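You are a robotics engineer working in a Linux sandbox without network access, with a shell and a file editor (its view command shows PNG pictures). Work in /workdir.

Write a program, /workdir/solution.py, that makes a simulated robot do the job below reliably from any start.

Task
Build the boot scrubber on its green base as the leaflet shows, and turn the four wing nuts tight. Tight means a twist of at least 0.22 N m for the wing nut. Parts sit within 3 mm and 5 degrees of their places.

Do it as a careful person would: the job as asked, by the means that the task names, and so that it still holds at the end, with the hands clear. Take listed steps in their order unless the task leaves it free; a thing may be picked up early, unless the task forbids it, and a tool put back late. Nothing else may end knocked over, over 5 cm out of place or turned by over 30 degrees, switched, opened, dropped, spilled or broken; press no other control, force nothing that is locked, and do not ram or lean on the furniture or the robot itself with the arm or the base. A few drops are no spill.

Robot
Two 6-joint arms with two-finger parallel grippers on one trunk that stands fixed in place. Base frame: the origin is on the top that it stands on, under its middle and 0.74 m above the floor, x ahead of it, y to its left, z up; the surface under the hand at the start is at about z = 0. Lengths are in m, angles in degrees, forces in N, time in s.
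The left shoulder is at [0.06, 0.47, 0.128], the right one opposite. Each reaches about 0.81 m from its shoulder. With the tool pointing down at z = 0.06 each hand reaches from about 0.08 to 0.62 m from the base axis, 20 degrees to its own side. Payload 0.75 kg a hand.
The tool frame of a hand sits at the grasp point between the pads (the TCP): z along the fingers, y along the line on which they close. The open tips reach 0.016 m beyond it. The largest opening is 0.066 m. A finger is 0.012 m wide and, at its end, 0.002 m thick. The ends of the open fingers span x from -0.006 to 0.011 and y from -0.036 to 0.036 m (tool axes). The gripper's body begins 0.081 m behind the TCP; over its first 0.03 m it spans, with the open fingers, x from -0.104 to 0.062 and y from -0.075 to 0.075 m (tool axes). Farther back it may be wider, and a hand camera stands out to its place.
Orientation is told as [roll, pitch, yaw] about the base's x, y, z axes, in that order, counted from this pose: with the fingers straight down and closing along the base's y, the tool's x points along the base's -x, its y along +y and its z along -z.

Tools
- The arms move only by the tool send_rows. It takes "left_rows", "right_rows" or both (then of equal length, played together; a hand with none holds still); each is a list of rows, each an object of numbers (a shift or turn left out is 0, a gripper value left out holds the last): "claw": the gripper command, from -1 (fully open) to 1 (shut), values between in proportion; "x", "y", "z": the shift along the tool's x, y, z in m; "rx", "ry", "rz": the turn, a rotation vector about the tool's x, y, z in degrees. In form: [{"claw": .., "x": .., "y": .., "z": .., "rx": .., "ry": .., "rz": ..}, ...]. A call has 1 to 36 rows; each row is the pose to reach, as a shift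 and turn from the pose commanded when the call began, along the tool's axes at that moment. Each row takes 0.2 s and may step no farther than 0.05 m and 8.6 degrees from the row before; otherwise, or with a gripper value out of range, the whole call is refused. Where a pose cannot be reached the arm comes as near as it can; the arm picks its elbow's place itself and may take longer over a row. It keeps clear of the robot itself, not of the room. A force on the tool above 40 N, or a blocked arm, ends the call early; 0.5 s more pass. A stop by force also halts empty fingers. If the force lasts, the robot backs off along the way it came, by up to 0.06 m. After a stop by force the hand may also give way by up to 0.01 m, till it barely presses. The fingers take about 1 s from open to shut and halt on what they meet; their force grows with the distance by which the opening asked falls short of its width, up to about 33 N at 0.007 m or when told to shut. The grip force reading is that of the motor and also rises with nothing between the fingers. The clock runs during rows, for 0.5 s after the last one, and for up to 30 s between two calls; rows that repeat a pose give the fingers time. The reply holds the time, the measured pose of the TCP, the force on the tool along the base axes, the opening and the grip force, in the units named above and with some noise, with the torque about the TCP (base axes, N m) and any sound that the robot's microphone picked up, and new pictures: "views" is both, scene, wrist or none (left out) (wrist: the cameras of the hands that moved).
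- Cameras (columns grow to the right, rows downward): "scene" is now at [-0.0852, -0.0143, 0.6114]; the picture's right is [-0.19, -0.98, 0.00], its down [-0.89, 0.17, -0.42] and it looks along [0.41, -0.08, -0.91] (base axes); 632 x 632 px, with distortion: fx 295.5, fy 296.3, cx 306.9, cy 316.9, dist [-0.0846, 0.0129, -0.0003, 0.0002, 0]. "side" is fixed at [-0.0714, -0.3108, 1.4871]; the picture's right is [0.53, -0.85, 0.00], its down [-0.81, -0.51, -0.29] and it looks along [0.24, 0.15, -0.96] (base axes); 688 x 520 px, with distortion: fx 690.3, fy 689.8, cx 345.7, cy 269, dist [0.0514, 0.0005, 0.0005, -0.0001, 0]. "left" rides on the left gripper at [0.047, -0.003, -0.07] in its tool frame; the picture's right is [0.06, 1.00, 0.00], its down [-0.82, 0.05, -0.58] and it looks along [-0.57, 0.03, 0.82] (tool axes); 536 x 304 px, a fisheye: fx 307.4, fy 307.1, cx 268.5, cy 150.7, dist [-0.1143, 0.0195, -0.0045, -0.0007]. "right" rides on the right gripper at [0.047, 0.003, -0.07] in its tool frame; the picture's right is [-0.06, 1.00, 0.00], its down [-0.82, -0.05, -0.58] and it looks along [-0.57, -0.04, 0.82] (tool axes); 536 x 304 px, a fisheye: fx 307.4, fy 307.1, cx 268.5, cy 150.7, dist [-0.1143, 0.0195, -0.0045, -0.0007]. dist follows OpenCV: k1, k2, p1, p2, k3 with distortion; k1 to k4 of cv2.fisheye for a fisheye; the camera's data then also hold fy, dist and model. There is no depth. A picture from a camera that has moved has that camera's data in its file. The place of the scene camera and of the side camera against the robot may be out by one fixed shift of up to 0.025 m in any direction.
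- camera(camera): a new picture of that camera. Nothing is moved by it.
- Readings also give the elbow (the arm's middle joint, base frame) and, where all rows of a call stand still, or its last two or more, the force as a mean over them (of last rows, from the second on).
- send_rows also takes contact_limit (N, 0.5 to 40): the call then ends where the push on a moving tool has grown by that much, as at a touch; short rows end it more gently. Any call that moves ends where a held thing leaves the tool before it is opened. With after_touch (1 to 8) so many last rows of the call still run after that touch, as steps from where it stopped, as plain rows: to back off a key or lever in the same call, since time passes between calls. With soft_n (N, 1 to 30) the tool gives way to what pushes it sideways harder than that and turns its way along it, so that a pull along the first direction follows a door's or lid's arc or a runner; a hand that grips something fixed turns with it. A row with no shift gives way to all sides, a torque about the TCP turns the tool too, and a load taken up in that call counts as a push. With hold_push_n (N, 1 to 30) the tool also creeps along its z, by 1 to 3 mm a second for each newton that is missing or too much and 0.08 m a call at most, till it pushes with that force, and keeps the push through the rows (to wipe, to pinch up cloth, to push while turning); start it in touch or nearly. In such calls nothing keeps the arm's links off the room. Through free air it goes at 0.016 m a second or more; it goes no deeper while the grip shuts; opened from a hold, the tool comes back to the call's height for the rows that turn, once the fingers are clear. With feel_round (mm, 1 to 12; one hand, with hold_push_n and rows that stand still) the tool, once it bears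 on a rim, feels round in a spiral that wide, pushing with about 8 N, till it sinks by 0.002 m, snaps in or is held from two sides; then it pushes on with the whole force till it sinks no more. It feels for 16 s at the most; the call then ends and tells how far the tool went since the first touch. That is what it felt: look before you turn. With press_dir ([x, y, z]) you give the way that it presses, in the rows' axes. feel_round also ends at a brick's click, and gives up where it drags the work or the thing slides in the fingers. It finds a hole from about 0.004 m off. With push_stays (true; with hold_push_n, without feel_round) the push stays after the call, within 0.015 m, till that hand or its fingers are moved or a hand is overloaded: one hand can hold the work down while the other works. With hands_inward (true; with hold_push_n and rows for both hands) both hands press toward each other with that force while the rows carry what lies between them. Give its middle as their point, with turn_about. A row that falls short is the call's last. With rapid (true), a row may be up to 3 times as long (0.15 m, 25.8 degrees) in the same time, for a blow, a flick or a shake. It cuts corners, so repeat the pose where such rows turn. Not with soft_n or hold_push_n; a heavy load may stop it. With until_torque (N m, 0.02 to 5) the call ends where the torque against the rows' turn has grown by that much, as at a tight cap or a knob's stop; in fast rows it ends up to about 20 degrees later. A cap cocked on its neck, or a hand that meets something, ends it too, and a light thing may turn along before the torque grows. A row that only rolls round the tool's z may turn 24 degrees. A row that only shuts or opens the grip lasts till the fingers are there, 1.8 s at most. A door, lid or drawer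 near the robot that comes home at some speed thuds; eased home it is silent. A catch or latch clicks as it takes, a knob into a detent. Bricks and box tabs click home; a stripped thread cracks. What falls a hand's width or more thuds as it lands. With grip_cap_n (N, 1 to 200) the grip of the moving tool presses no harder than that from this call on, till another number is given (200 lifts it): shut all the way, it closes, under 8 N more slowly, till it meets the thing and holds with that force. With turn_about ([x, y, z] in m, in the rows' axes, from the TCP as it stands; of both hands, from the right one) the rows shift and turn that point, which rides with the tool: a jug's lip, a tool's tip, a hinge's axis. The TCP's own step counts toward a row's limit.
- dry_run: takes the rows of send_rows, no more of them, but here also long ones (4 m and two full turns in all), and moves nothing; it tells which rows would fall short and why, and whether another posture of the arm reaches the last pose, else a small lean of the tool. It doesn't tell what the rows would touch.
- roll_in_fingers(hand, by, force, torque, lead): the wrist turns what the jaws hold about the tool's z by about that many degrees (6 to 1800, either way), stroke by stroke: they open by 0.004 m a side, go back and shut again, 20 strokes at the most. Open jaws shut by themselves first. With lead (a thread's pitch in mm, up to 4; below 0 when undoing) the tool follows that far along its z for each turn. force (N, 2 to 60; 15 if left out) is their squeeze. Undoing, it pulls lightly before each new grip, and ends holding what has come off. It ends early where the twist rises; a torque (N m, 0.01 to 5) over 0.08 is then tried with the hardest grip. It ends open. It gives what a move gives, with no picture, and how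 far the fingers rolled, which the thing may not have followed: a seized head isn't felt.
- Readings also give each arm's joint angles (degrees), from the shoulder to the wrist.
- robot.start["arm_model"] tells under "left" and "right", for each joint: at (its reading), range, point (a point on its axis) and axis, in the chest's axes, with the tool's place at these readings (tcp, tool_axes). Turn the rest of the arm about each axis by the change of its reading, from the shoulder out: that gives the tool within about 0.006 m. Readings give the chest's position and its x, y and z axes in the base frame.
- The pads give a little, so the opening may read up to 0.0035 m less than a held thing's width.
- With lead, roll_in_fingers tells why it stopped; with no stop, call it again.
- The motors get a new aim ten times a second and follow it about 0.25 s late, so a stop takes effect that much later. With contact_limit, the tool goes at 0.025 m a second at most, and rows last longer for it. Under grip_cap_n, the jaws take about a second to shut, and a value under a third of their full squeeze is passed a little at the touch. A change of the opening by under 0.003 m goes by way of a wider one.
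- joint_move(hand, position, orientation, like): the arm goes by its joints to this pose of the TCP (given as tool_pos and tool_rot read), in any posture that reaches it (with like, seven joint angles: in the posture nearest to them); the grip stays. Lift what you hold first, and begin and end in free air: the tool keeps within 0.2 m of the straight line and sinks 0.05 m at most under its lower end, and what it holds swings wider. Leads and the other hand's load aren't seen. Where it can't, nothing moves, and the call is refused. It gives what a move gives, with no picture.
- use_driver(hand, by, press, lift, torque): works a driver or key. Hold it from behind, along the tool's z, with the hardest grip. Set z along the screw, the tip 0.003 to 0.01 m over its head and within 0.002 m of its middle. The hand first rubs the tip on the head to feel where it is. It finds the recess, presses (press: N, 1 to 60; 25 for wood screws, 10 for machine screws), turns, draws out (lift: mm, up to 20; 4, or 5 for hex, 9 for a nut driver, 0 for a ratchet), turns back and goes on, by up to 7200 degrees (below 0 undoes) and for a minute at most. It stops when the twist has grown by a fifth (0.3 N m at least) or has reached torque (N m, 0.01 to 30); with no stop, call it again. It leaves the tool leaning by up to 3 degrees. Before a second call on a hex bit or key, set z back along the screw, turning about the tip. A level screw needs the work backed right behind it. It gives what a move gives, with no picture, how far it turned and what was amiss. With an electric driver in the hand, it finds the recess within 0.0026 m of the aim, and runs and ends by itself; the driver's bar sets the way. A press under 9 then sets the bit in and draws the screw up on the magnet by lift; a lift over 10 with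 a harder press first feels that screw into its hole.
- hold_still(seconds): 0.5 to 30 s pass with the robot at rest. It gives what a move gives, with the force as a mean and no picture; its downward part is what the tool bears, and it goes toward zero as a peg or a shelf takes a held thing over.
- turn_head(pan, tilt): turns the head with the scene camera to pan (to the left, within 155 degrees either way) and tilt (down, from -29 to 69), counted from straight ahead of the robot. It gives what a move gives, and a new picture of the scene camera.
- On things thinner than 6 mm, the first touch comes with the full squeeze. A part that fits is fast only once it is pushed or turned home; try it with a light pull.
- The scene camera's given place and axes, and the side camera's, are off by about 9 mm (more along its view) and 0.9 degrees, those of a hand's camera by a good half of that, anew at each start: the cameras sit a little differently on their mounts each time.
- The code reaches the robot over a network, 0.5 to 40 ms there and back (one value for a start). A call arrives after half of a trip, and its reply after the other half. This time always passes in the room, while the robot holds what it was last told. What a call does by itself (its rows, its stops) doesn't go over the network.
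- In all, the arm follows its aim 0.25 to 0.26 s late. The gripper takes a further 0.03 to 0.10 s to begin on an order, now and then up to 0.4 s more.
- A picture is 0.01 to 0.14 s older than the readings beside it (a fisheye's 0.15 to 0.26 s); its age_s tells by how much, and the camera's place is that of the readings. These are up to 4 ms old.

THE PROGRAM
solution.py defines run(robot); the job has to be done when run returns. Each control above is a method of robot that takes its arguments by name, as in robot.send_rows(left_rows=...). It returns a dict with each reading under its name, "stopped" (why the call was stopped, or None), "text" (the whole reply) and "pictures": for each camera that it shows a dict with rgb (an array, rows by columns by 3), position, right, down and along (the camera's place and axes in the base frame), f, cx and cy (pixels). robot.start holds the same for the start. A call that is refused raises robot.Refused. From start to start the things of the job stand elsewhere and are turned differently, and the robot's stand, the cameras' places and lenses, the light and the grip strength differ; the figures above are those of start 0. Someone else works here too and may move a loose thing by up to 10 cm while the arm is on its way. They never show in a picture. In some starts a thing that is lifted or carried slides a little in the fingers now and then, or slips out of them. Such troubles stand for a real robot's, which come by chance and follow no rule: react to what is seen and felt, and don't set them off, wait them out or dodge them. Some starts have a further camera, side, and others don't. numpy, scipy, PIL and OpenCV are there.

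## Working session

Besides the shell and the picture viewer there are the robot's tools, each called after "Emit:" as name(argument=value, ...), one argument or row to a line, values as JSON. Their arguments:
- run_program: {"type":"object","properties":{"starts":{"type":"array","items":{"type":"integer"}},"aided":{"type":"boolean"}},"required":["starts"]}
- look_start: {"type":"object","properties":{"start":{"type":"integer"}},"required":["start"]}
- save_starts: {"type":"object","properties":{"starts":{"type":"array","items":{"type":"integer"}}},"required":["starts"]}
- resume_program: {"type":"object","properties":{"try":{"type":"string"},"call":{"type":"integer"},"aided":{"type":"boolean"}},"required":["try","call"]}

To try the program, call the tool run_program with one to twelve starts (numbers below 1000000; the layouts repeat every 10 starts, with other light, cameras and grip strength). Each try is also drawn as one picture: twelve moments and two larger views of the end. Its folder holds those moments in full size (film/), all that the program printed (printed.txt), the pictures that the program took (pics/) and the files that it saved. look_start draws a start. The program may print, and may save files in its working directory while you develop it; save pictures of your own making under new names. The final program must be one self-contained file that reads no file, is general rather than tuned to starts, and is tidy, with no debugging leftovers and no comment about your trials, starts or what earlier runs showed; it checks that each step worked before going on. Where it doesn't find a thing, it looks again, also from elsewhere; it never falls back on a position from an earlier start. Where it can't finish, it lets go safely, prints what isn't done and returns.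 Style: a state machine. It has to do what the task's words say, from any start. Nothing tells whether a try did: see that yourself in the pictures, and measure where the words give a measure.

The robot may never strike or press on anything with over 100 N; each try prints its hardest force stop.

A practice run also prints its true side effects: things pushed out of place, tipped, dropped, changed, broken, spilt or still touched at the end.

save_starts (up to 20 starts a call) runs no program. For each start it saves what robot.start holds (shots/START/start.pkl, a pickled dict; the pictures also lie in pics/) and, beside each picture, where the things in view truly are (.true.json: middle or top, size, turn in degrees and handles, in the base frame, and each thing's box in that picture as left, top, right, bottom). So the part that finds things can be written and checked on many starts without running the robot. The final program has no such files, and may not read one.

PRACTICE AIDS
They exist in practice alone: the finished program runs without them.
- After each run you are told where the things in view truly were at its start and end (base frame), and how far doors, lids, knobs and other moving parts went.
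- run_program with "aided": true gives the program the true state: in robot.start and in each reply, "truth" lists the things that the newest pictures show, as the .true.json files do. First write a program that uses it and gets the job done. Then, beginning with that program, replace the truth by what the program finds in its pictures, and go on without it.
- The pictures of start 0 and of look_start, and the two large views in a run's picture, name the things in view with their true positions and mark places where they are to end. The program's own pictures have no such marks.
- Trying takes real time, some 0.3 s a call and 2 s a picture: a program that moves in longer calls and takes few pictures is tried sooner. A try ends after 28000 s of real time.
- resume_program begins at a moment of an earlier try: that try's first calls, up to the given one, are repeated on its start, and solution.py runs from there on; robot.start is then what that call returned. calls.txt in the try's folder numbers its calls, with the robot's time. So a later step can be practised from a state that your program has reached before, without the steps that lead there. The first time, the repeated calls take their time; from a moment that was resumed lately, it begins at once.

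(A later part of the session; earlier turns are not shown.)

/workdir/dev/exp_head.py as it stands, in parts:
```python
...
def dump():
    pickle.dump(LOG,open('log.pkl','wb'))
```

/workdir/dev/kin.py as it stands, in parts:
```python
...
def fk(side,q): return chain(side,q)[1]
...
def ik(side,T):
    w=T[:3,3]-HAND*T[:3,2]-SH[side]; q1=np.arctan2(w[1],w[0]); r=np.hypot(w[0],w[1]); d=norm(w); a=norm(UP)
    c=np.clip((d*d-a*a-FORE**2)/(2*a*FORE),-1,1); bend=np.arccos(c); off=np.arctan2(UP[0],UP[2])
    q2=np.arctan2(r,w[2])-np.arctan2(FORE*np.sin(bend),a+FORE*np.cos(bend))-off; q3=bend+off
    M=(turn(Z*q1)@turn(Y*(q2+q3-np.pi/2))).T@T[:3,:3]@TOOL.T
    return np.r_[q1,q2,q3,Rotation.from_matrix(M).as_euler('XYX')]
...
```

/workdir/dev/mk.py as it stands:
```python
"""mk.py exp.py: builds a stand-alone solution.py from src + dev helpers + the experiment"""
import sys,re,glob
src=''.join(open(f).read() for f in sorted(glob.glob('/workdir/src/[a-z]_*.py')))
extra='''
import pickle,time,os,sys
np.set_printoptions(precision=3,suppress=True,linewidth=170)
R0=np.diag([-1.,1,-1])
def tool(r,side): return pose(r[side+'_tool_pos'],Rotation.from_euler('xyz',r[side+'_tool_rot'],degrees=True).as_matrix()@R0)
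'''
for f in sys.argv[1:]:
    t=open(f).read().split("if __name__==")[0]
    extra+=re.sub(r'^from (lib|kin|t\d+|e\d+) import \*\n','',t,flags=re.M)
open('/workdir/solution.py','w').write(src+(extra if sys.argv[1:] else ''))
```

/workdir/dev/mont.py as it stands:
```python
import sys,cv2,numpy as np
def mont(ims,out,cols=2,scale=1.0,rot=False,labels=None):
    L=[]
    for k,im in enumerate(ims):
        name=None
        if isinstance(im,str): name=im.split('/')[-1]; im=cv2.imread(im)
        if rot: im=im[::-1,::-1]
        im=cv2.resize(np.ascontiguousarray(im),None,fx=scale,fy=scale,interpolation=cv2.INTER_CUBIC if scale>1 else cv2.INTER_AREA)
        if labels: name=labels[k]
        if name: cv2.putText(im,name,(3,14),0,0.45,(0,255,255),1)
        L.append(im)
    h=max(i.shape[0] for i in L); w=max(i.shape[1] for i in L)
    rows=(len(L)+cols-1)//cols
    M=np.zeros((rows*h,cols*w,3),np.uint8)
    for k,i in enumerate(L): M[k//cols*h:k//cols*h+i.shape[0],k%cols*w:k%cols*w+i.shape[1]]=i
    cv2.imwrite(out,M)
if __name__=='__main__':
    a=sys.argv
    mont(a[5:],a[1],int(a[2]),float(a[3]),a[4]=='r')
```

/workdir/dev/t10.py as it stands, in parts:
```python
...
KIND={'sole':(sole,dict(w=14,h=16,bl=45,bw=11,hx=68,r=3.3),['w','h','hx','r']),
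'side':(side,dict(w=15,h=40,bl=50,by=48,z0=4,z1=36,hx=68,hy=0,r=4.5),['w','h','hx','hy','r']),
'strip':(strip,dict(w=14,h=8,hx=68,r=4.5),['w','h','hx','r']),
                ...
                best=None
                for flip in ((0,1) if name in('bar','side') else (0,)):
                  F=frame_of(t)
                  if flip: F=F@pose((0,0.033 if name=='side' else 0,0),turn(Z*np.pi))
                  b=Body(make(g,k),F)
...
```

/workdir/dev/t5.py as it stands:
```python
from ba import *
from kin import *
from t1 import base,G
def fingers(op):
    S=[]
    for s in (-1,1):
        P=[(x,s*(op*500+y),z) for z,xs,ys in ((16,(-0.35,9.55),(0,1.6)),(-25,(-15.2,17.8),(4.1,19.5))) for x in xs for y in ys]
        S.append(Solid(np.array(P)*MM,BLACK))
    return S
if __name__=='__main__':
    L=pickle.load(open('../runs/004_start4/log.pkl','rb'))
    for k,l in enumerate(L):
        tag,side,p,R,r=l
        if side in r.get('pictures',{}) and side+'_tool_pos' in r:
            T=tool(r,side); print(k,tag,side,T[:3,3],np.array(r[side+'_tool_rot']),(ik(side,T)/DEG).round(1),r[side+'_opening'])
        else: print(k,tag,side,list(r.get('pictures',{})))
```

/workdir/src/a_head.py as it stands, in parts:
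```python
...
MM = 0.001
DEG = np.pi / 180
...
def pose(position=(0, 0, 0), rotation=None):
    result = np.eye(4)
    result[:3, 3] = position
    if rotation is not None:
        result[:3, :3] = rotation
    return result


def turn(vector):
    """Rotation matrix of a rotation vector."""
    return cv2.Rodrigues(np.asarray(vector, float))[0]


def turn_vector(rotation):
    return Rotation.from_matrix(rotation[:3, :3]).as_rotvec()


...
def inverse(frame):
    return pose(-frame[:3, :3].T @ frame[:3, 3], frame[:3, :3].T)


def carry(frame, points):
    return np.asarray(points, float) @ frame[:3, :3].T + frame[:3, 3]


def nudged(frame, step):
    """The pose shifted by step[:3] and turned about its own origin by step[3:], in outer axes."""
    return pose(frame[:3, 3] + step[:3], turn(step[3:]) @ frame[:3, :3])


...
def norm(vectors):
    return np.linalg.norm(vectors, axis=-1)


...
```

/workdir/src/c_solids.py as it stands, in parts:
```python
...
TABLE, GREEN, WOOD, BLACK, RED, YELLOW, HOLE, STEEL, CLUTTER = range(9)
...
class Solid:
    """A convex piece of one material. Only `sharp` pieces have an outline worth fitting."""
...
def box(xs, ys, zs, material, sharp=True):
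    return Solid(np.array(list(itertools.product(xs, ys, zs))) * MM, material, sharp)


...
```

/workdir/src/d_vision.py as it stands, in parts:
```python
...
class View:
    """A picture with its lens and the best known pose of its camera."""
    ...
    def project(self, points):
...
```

View /workdir/v/m_side.png

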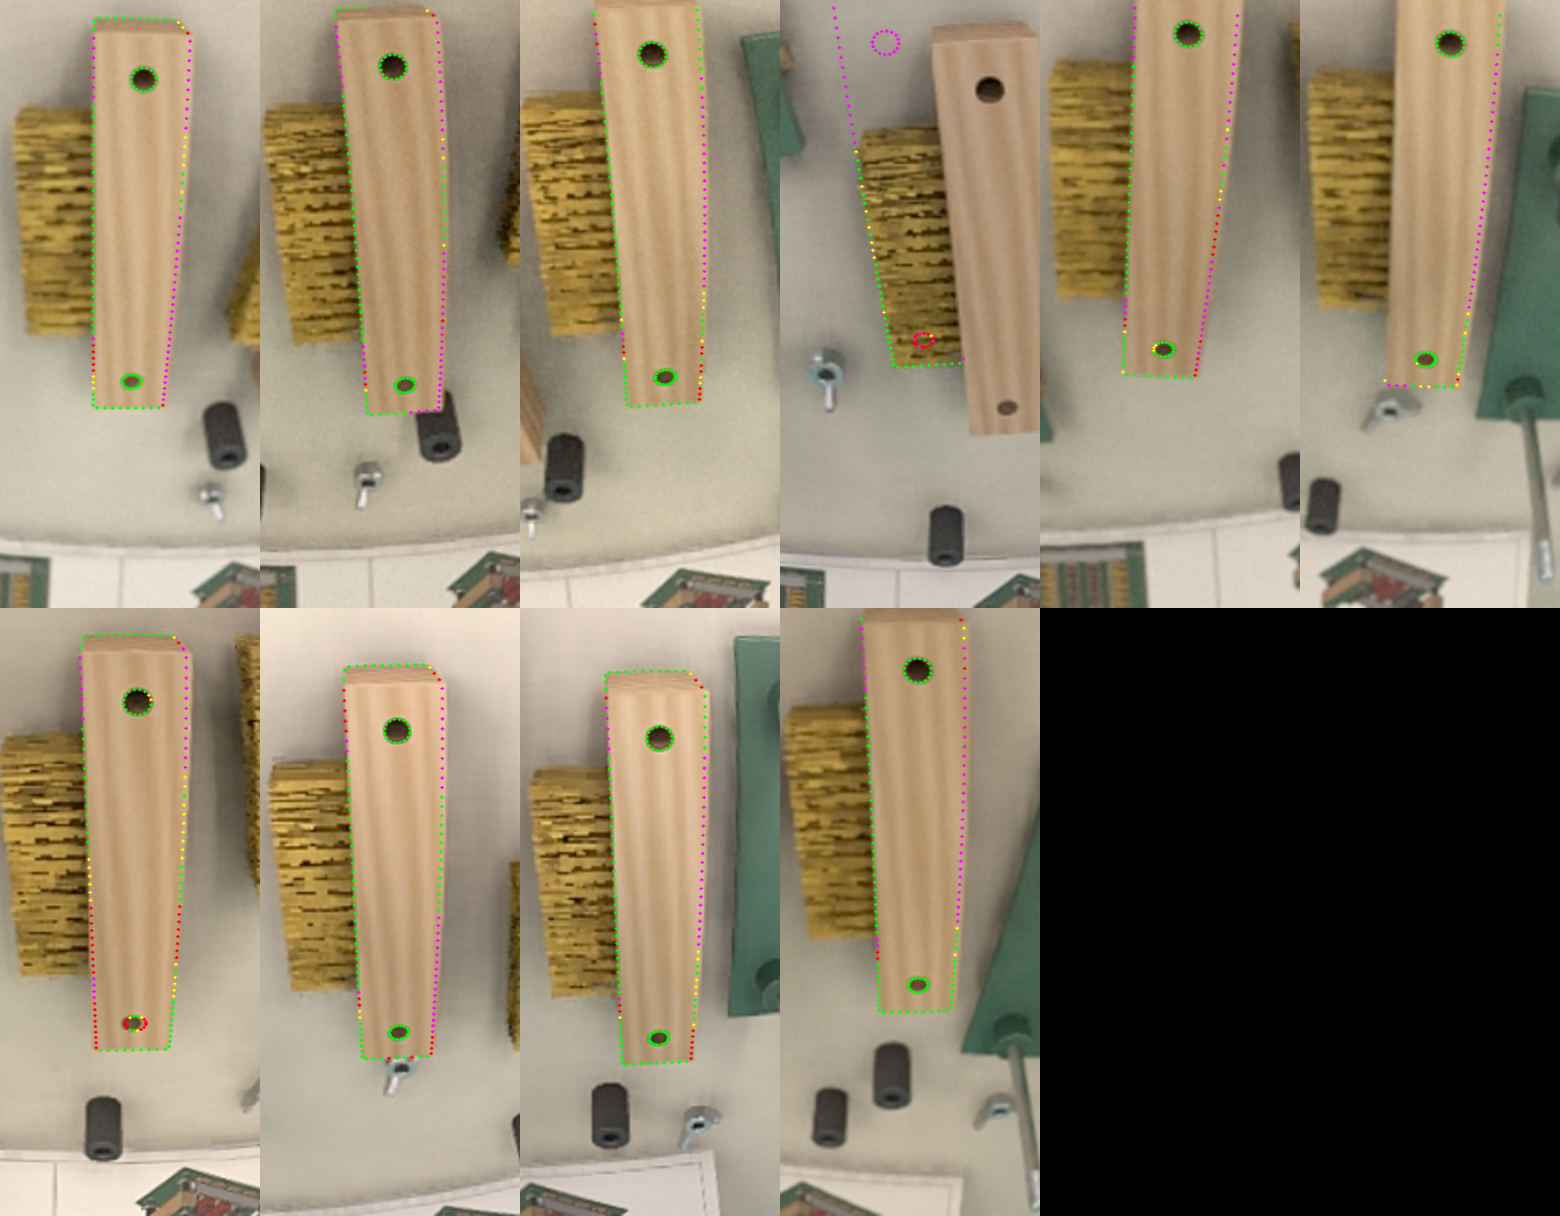

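View /workdir/v/m_bar.png

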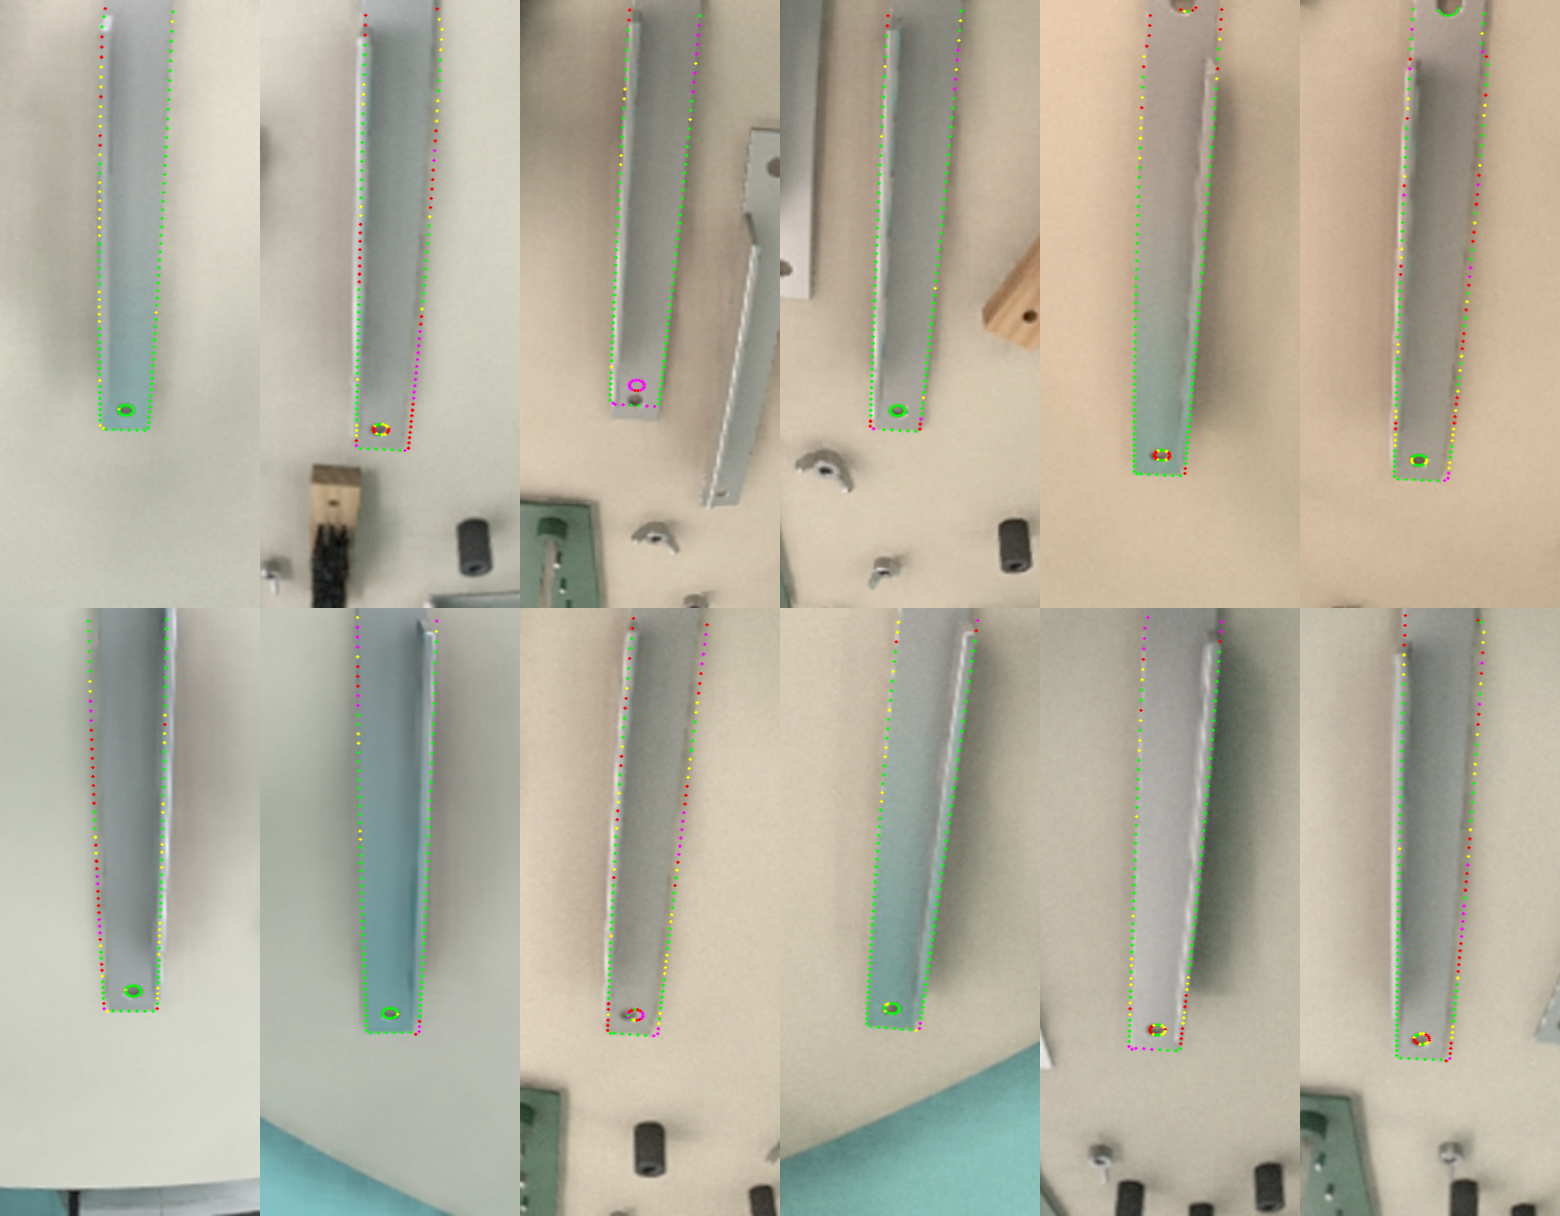

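```bash
cd /workdir/dev; sed -i "s/dict(w=15,h=40,bl=50,by=48/dict(w=17,h=40,bl=50,by=46/; s/0.0165/0.0145/; s/0.033 if/0.029 if/; s/for flip in ((0,1) if name in('bar','side')/for flip in ((0,1) if name in('bar',)/" t10.py; python3 t10.py side | sed -n '1p;$p'
cat > t11.py <<'EOF'
from t10 import *
L=pickle.load(open('../runs/006_start24/log.pkl','rb'))
ims=[]
for f in ('005_start20','005_start22','006_start23','006_start24','006_start26','006_start28'):
    L=pickle.load(open('../runs/%s/log.pkl'%f,'rb'))
    r=[l[2] for l in L if l[0]=='scene'][1]
    ims.append(r['pictures']['scene']['rgb'][150:480,:,::-1])
mont(ims,'../v/m.png',2,1.3)
EOF
python3 t11.py
```

```text
20 0 0.59; 20 0 0.58; 21 0 0.64; 21 0 0.59; 22 0 0.54; 22 0 0.61; 23 0 0.65; 23 0 0.64; 24 0 0.7; 24 0 0.52; 25 0 0.73; 25 0 0.62; 26 0 0.74; 26 0 0.62; 27 0 0.65; 27 0 0.57; 28 0 0.68; 28 0 0.54; 29 0 0.6; 29 0 0.59; 
reach 2 n 1894 mad 0.13 {'w': 17.217, 'h': 40.234, 'hx': 68.236, 'hy': 0.067, 'r': 4.394} [0.06 0.98 0.13 0.09 0.05]
```

View /workdir/v/m.png

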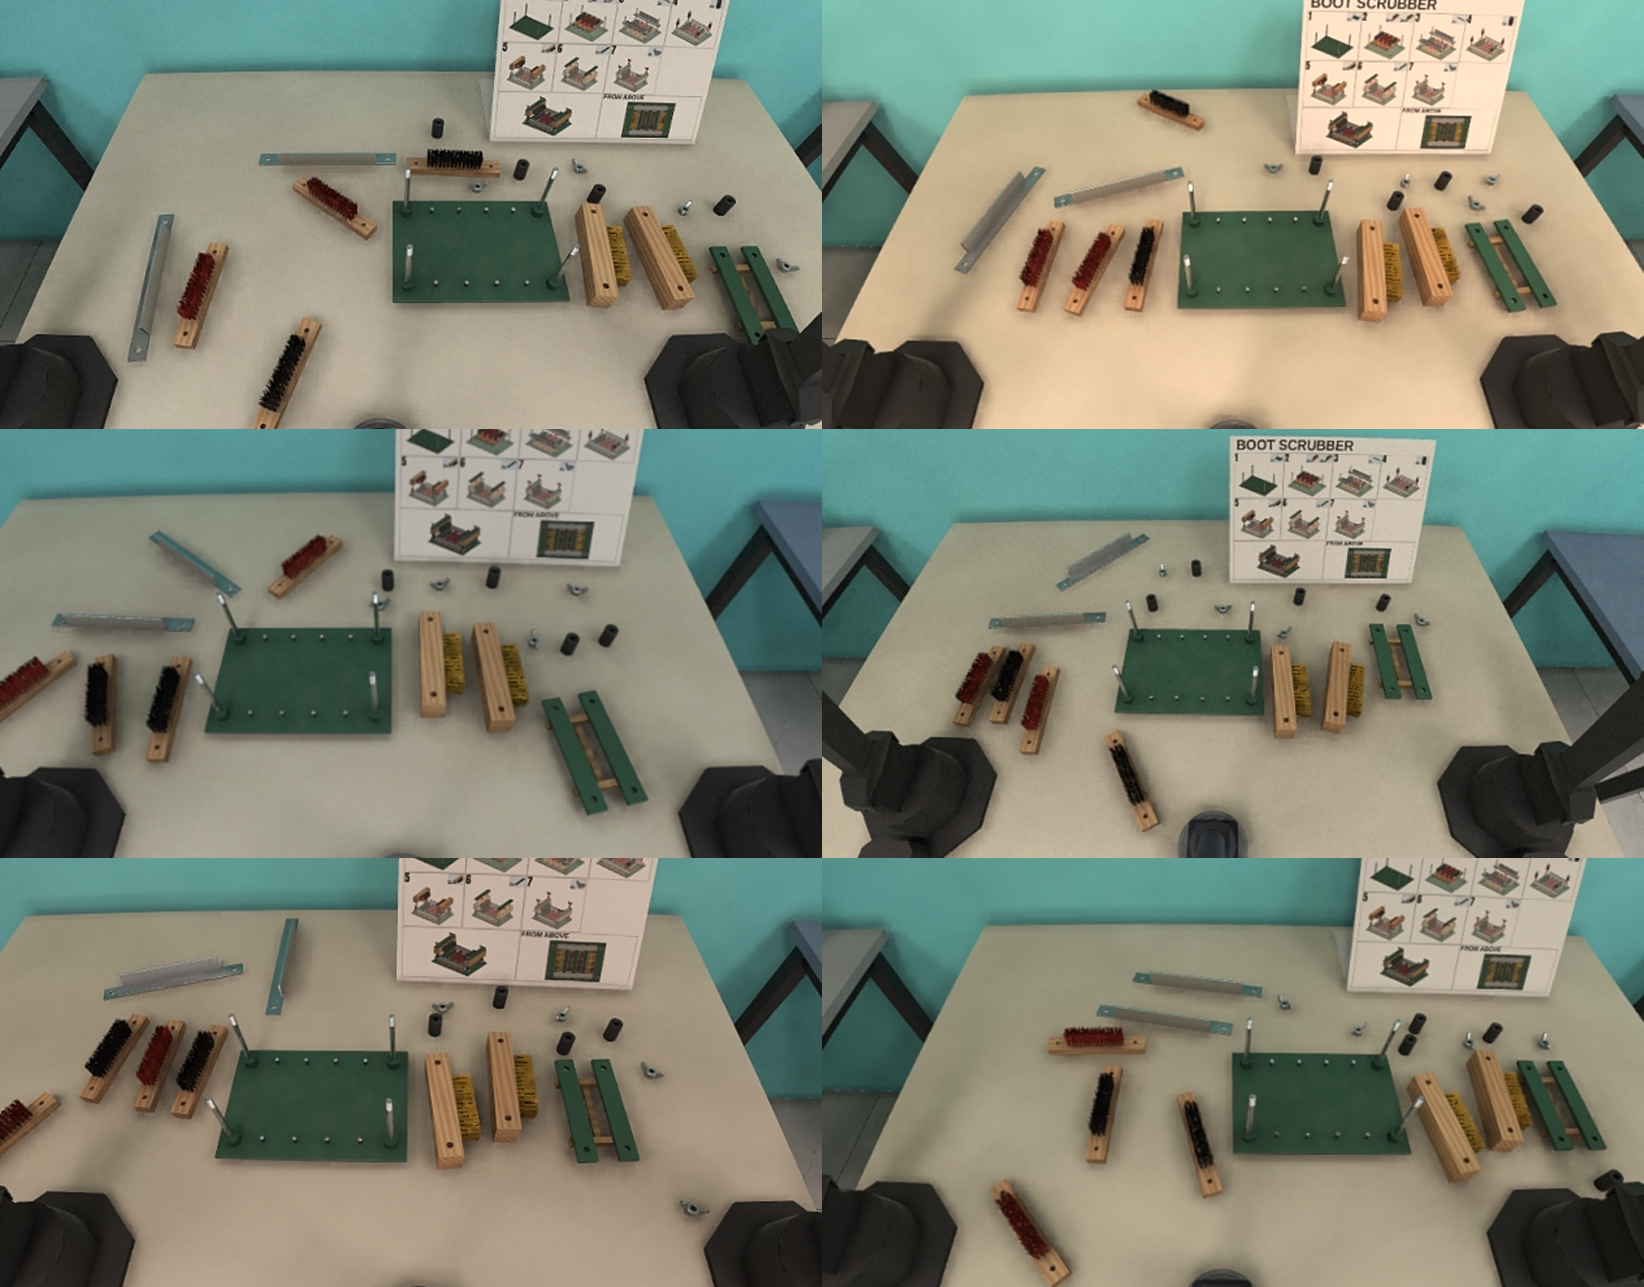

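```bash
cd /workdir/dev
cat > t12.py <<'EOF'
from t5 import *
L=pickle.load(open('../runs/004_start4/log.pkl','rb'))
F,MOUNT,BF,g=pickle.load(open('base4b.pkl','rb'))
S=np.array([1e3,1e3,1e3,57.3,57.3,57.3])
O={'right':np.array([0.259,0.81,-0.434,-5.068,0.98,-1.327])*DEG,'left':np.array([-1.005,1.219,-1.3,0.121,-3.544,-2.934])*DEG}
M=nudged(MOUNT['right'],np.array([-1.202,-0.686,1.345,-0.148,-0.164,0.013])/S)
true=lambda side,r:fk(side,ik(side,tool(r,side))+O[side])
def hand(op):
    g=op*500
    S=[]
    for s in (-1,1):
        P=[(x,s*(g+y),z) for z,xs,ys in ((16,(-1.4,8.6),(0,1.6)),(-25,(-16,17),(4.1,19.5))) for x in xs for y in ys]
        S.append(Solid(np.array(P)*MM,BLACK))
        S.append(box((-17,20),(s*(g+4),s*(g+42)),(-80,-45),BLACK))
    S+=[box((-20,20),(-55,55),(-100,-75),RED),box((-104,-55),(-22,22),(-125,-81),RED),box((35,62),(-18,18),(-100,-70),RED),box((-35,35),(-30,30),(-170,-100),RED)]
    return S
ims=[]
for k in (75,77,79,82):
    r=L[k][4]; v=View(r['pictures']['right'],true('right',L[75][4])@M)
    T=true('left',r); im=cv2.resize(np.clip((v.rgb[...,::-1]/255)**.5*255,0,255).astype(np.uint8),None,fx=1.6,fy=1.6,interpolation=cv2.INTER_CUBIC)
    for s in hand(r['left_opening']):
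        for a,b in s.ends:
            p=(v.project(carry(T,np.linspace(a,b,8)))+.5)*1.6-.5
            cv2.polylines(im,[(p*8).astype(np.int32)],False,(0,255,0) if s.material==BLACK else (0,0,255),1,cv2.LINE_AA,3)
    ims.append(im[::-1,::-1])
mont(ims,'../v/m.png',2)
EOF
python3 t12.py
```

```text
Traceback (most recent call last):
  File "/workdir/dev/t12.py", line 20, in <module>
    T=true('left',r); im=cv2.resize(np.clip((v.rgb[...,::-1]/255)**.5*255,0,255).astype(np.uint8),None,fx=1.6,fy=1.6,interpolation=cv2.INTER_CUBIC)
  File "/workdir/dev/t12.py", line 7, in <lambda>
    true=lambda side,r:fk(side,ik(side,tool(r,side))+O[side])
                                       ~~~~^^^^^^^^
  File "/workdir/dev/lib.py", line 23, in tool
    def tool(r,side): return pose(r[side+'_tool_pos'],Rotation.from_euler('xyz',r[side+'_tool_rot'],degrees=True).as_matrix()@R0)
                                  ~^^^^^^^^^^^^^^^^^^
KeyError: 'left_tool_pos'
```

View /workdir/v/m.png

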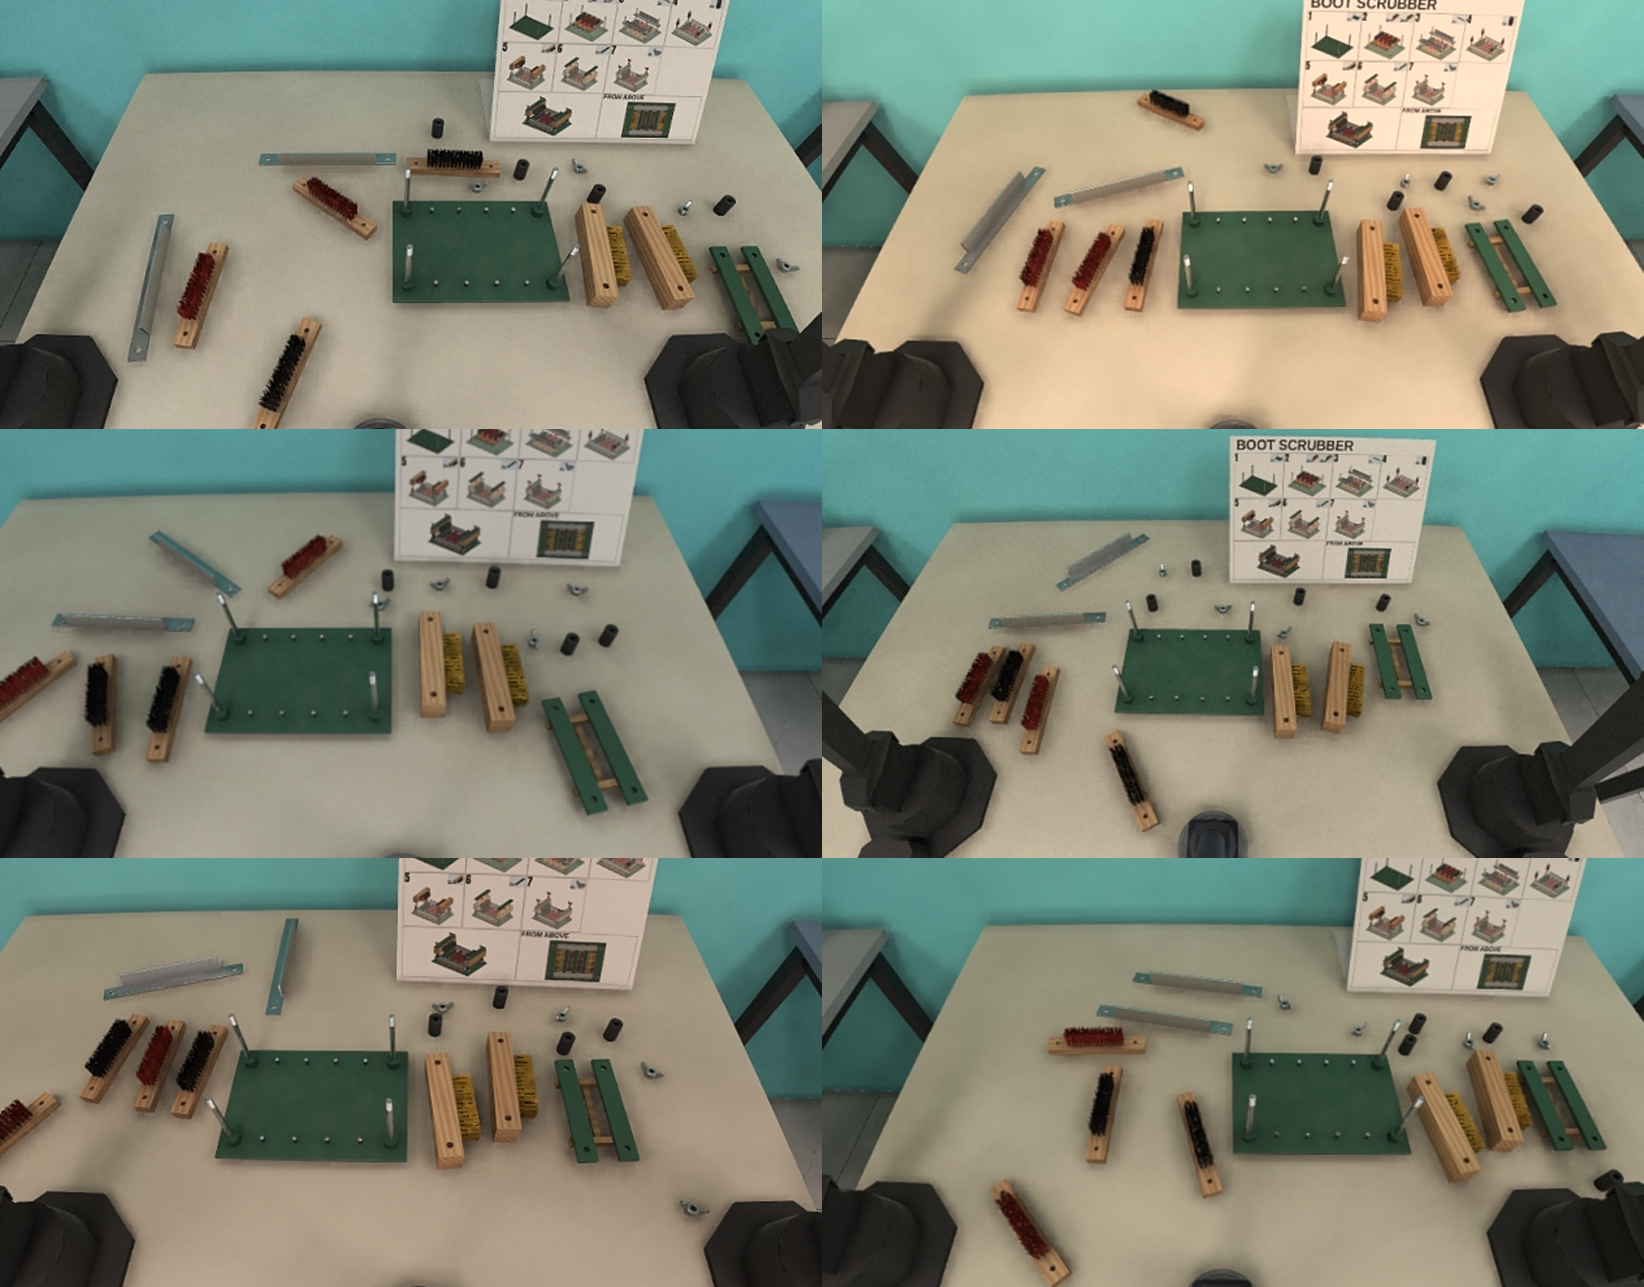

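```bash
cd /workdir/dev; sed -i "s/    T=true('left',r); im=/    r=r if 'left_tool_pos' in r else L[k-1][4]; T=true('left',r); im=/" t12.py; python3 t12.py && echo ok
```

```text
ok
```

View /workdir/v/m.png

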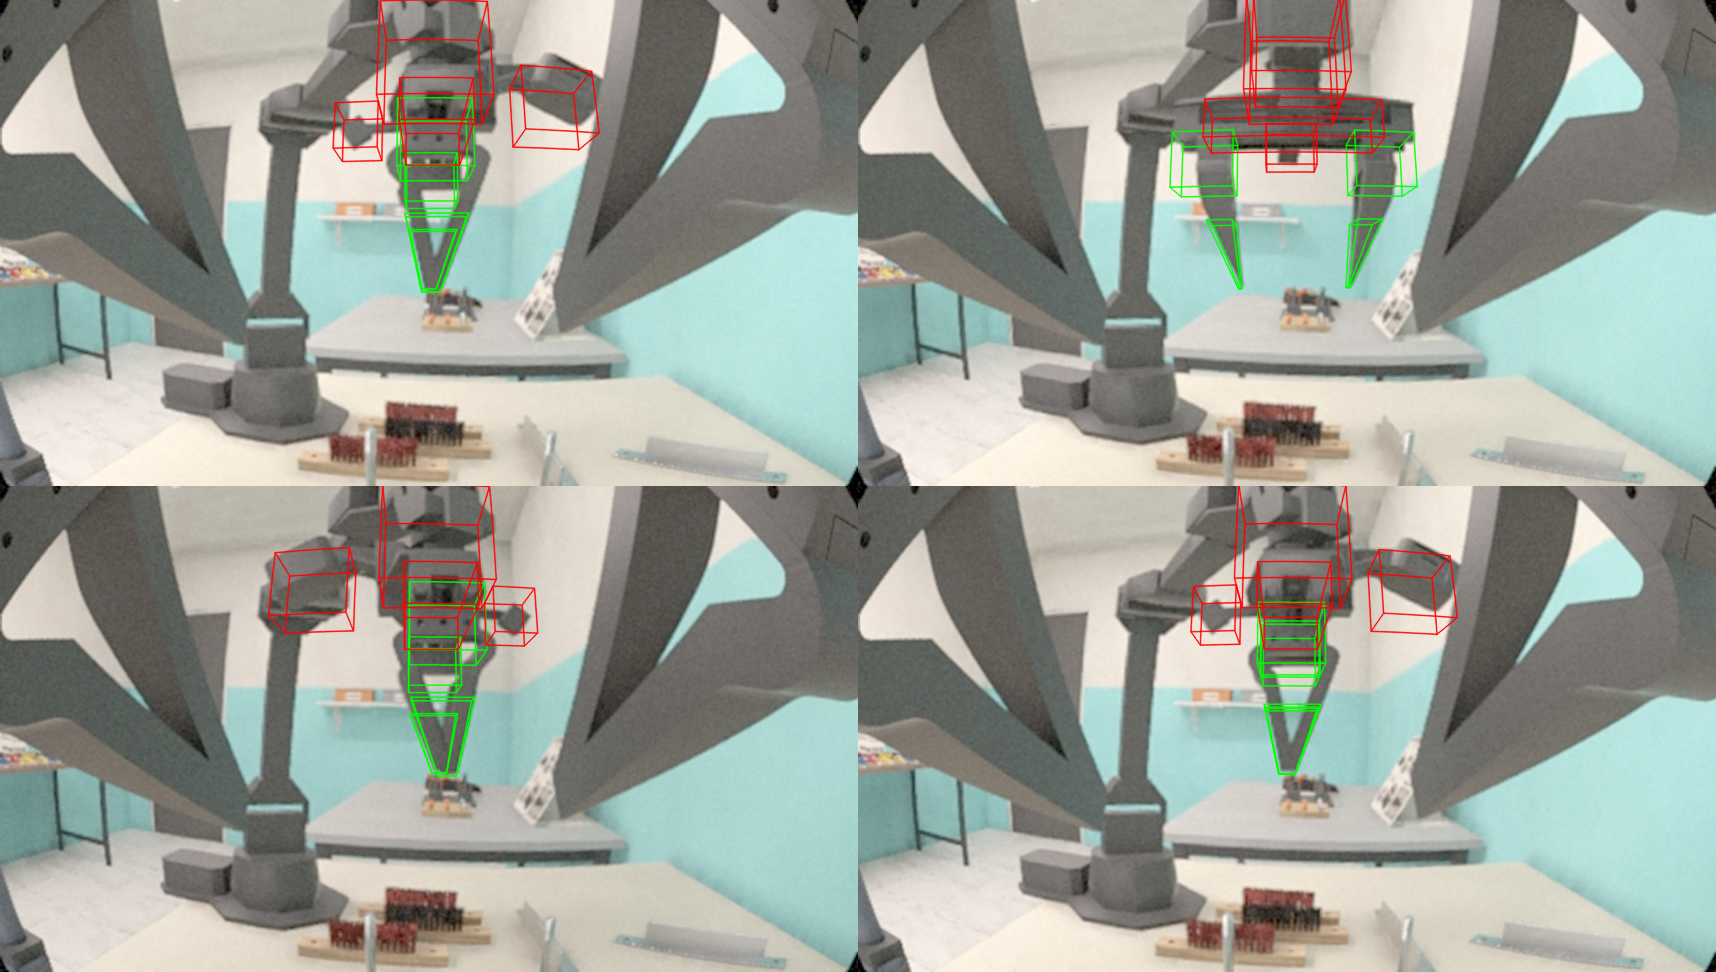

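```bash
cd /workdir
cat > src/b_kinematics.py <<'EOF'
# ---------------------------------------------------------------- the arms' build

SHOULDERS = {"left": np.array([0.06, 0.47, 0.128]), "right": np.array([0.06, -0.47, 0.128])}
UPPER_ARM, FOREARM, HAND = np.array([0.06, 0.0, 0.3]), 0.3, 0.1997
LINKS = ((Z, 0 * X), (Y, 0 * X), (Y, UPPER_ARM), (X, FOREARM * X), (Y, 0 * X), (X, 0 * X))
LINK_TO_TOOL = pose(HAND * X, [[0, 0, 1], [0, 1, 0], [-1, 0, 0]])
DOWN = np.diag([-1.0, 1.0, -1.0])
LOWEST = np.array([-165, -80, 22, -120, 12, -166]) * DEG
HIGHEST = np.array([165, 66, 165, 120, 119, 166]) * DEG


def link_poses(side, joints):
    """The poses of the six links and, last, of the tool."""
    frames = [pose(SHOULDERS[side])]
    for (axis, offset), angle in zip(LINKS, joints - np.array([0, 0, np.pi / 2, 0, 0, 0])):
        frames.append(frames[-1] @ pose(offset, turn(axis * angle)))
    return frames[1:] + [frames[-1] @ LINK_TO_TOOL]


def tool_pose(side, joints):
    return link_poses(side, joints)[-1]


def joints_for(side, tool):
    """Joint angles (elbow up, wrist bent down) that give the tool's pose; NaN beyond the reach."""
    wrist = tool[:3, 3] - HAND * tool[:3, 2] - SHOULDERS[side]
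    upper, kink = norm(UPPER_ARM), np.arctan2(UPPER_ARM[0], UPPER_ARM[2])
    cosine = (wrist @ wrist - upper ** 2 - FOREARM ** 2) / (2 * upper * FOREARM)
    if abs(cosine) > 1:
        return np.full(6, np.nan)
    bend, waist = np.arccos(cosine), np.arctan2(wrist[1], wrist[0])
    shoulder = (np.arctan2(np.hypot(wrist[0], wrist[1]), wrist[2]) - kink
                - np.arctan2(FOREARM * np.sin(bend), upper + FOREARM * cosine))
    forearm = turn(Z * waist) @ turn(Y * (shoulder + bend + kink - np.pi / 2))
    rest = forearm.T @ tool[:3, :3] @ LINK_TO_TOOL[:3, :3].T
    return np.array([waist, shoulder, bend + kink, np.arctan2(rest[1, 0], -rest[2, 0]),
                     np.arccos(np.clip(rest[0, 0], -1, 1)), np.arctan2(rest[0, 1], rest[0, 2])])


def jacobian(side, joints):
    """How the tool shifts and turns per radian of each joint."""
    *links, tool = link_poses(side, joints)
    axes = np.array([link[:3, :3] @ axis for link, (axis, _) in zip(links, LINKS)])
    return np.r_[np.cross(axes, [tool[:3, 3] - link[:3, 3] for link in links]).T, axes.T]


def read_pose(reply, side):
    rotation = Rotation.from_euler("xyz", reply[side + "_tool_rot"], degrees=True).as_matrix()
    return pose(reply[side + "_tool_pos"], rotation @ DOWN)


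EOF
cd dev; cat > e5.py <<'EOF'
from lib import *
LOG=[]
def rpy(T): return [float(a) for a in Rotation.from_matrix(T[:3,:3]@DOWN).as_euler('xyz',degrees=True)]
def down(x,y,z,yaw): return pose((x,y,z),turn(Z*yaw)@DOWN)
def jm(robot,side,T):
    q=joints_for(side,T)/DEG*([-1,1,1,-1,1,-1] if side=='left' else 1)
    return robot.joint_move(hand=side,position=[float(v) for v in T[:3,3]],orientation=rpy(T),like=[float(v) for v in np.insert(q,2,0)])
def row(A,B):
    D=inverse(A)@B; return dict(zip(('x','y','z','rx','ry','rz'),map(float,np.r_[D[:3,3],turn_vector(D)/DEG])))
def run(robot):
    t=time.time(); a=np.random.rand(300,300)
    for i in range(20): np.linalg.inv(a)
    s=0
    for i in range(3000000): s+=i
    print('bench',time.time()-t,os.cpu_count(),os.getcwd())
    rng=np.random.default_rng(1)
    for P in ((0.3,0.05,0.2),(0.36,0.0,0.17),(0.3,0.2,0.2)):
        q={}
        for side,s in (('left',1),('right',-1)):
            T=down(P[0],(P[1]+0.08)*s,P[2],0) if P[1] else down(0.55,0.25*s,0.17,0)
            r=jm(robot,side,T); q[side]=joints_for(side,T)
        LOG.append(('jm',dict(q),r))
        dirs=np.ones(6)
        for k in range(70):
            size=np.where(rng.random(6)<0.3,rng.uniform(0.2,1.0,6),rng.uniform(0,0.25,6))*DEG
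            flip=rng.random(6)<0.15; dirs[flip]*=-1; size[flip]+=0.5*DEG
            n=1 if k<35 else 3
            rows={}
            for side in q:
                A=tool_pose(side,q[side]); rows[side+'_rows']=[row(A,tool_pose(side,q[side]+dirs*size*(i+1)/n)) for i in range(n)]; q[side]=q[side]+dirs*size
            r=robot.send_rows(**rows); LOG.append(('step',dict(q),r))
            if k%7==0:
                for j in range(2):
                    r=robot.hold_still(seconds=0.5+2.5*j); LOG.append(('hold',dict(q),r))
    pickle.dump(LOG,open('log.pkl','wb')); print('real',time.time()-t)
EOF
python3 - <<'EOF'
from lib import *
import kin
rng=np.random.default_rng(0)
for i in range(5):
    q=rng.uniform(LOWEST,HIGHEST); print(abs(joints_for('left',tool_pose('left',q))-q).max(),abs(kin.fk('left',q)-tool_pose('left',q)).max())
t=time.time(); a=np.random.rand(300,300)
for i in range(20): np.linalg.inv(a)
s=0
for i in range(3000000): s+=i
print(time.time()-t)
EOF
python3 mk.py e5.py
```

```text
3.141592653589793 0.0
4.440892098500626e-16 0.0
3.1415926535897936 0.0
4.440892098500626e-16 0.0
5.551115123125783e-16 0.0
0.28754138946533203
```

Emit:
run_program(
  starts=[21,22],
  aided=true,
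)

```text
start 21: the program ran to its end; ended at 346 s after 276 calls; force stops 0; side effects: none; picture: runs/007_start21/film.png
truly, at the start (base frame, m): black sole brush middle [0.148, 0.286, 0.023], turned 95.0 degrees; red sole brush middle [0.165, 0.352, 0.023], turned -83.0 degrees; red sole brush middle [0.53, 0.387, 0.023], turned -26.0 degrees; black sole brush middle [0.3, 0.488, 0.023], turned 154.0 degrees; scraper bar middle [0.394, 0.448, 0.016], turned -92.0 degrees; yellow side brush middle [0.211, -0.095, 0.02], turned -83.0 degrees; cover strip middle [0.281, -0.276, 0.018], turned -94.0 degrees; scraper bar middle [0.446, 0.361, 0.016], turned -90.0 degrees; yellow side brush middle [0.178, -0.195, 0.02], turned -87.0 degrees; cover strip middle [0.277, -0.334, 0.018], turned -94.0 degrees; spacer tube middle [0.53, 0.131, 0.018], turned -151.0 degrees; spacer tube middle [0.393, -0.042, 0.018], turned 160.0 degrees; spacer tube middle [0.444, -0.161, 0.018], turned -4.0 degrees; spacer tube middle [0.433, -0.435, 0.018], turned 7.0 degrees; wing nut middle [0.405, 0.2, 0.01], turned 149.0 degrees; wing nut middle [0.442, 0.072, 0.01], turned -124.0 degrees
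truly, at the end (base frame, m): black sole brush middle [0.148, 0.286, 0.023], turned 95.0 degrees; red sole brush middle [0.165, 0.352, 0.023], turned -83.0 degrees; red sole brush middle [0.53, 0.387, 0.023], turned -26.0 degrees; black sole brush middle [0.3, 0.488, 0.023], turned 154.0 degrees; scraper bar middle [0.394, 0.448, 0.016], turned -92.0 degrees; yellow side brush middle [0.211, -0.095, 0.02], turned -83.0 degrees; cover strip middle [0.281, -0.276, 0.018], turned -94.0 degrees; scraper bar middle [0.446, 0.361, 0.016], turned -90.0 degrees; yellow side brush middle [0.178, -0.195, 0.02], turned -87.0 degrees; cover strip middle [0.277, -0.334, 0.018], turned -94.0 degrees; spacer tube middle [0.53, 0.131, 0.018], turned -151.0 degrees; spacer tube middle [0.393, -0.042, 0.018], turned 160.0 degrees; spacer tube middle [0.444, -0.161, 0.018], turned -4.0 degrees; spacer tube middle [0.433, -0.435, 0.018], turned 7.0 degrees; wing nut middle [0.405, 0.2, 0.01], turned 149.0 degrees; wing nut middle [0.442, 0.072, 0.01], turned -124.0 degrees
bench 0.1413867473602295 2 /workdir/runs/007_start21
real 326.2802608013153

start 22: the program ran to its end; ended at 341 s after 276 calls; force stops 0; side effects: none; picture: runs/007_start22/film.png
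truly, at the start (base frame, m): black sole brush middle [0.303, 0.144, 0.023], turned -98.0 degrees; red sole brush middle [0.294, 0.226, 0.023], turned -108.0 degrees; red sole brush middle [0.301, 0.322, 0.023], turned 85.0 degrees; black sole brush middle [0.688, 0.126, 0.023], turned -32.0 degrees; scraper bar middle [0.409, 0.429, 0.016], turned 160.0 degrees; yellow side brush middle [0.278, -0.247, 0.02], turned -100.0 degrees; cover strip middle [0.284, -0.45, 0.018], turned -84.0 degrees; scraper bar middle [0.476, 0.212, 0.016], turned -73.0 degrees; yellow side brush middle [0.305, -0.345, 0.02], turned -90.0 degrees; cover strip middle [0.29, -0.508, 0.018], turned -84.0 degrees; spacer tube middle [0.513, -0.173, 0.018], turned 136.0 degrees; spacer tube middle [0.423, -0.311, 0.018], turned 72.0 degrees; spacer tube middle [0.389, -0.57, 0.018], turned 145.0 degrees; spacer tube middle [0.471, -0.42, 0.018], turned -47.0 degrees; wing nut middle [0.476, -0.349, 0.01], turned -19.0 degrees; wing nut middle [0.42, -0.473, 0.01], turned 36.0 degrees
truly, at the end (base frame, m): black sole brush middle [0.303, 0.144, 0.023], turned -98.0 degrees; red sole brush middle [0.294, 0.226, 0.023], turned -108.0 degrees; red sole brush middle [0.301, 0.322, 0.023], turned 85.0 degrees; black sole brush middle [0.688, 0.126, 0.023], turned -32.0 degrees; scraper bar middle [0.409, 0.429, 0.016], turned 160.0 degrees; yellow side brush middle [0.278, -0.247, 0.02], turned -100.0 degrees; cover strip middle [0.284, -0.45, 0.018], turned -84.0 degrees; scraper bar middle [0.476, 0.212, 0.016], turned -73.0 degrees; yellow side brush middle [0.305, -0.345, 0.02], turned -90.0 degrees; cover strip middle [0.29, -0.508, 0.018], turned -84.0 degrees; spacer tube middle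 [0.513, -0.173, 0.018], turned 136.0 degrees; spacer tube middle [0.423, -0.311, 0.018], turned 72.0 degrees; spacer tube middle [0.389, -0.57, 0.018], turned 145.0 degrees; spacer tube middle [0.471, -0.42, 0.018], turned -47.0 degrees; wing nut middle [0.476, -0.349, 0.01], turned -19.0 degrees; wing nut middle [0.42, -0.473, 0.01], turned 36.0 degrees
bench 0.14425015449523926 2 /workdir/runs/007_start22
real 308.46373867988586
```

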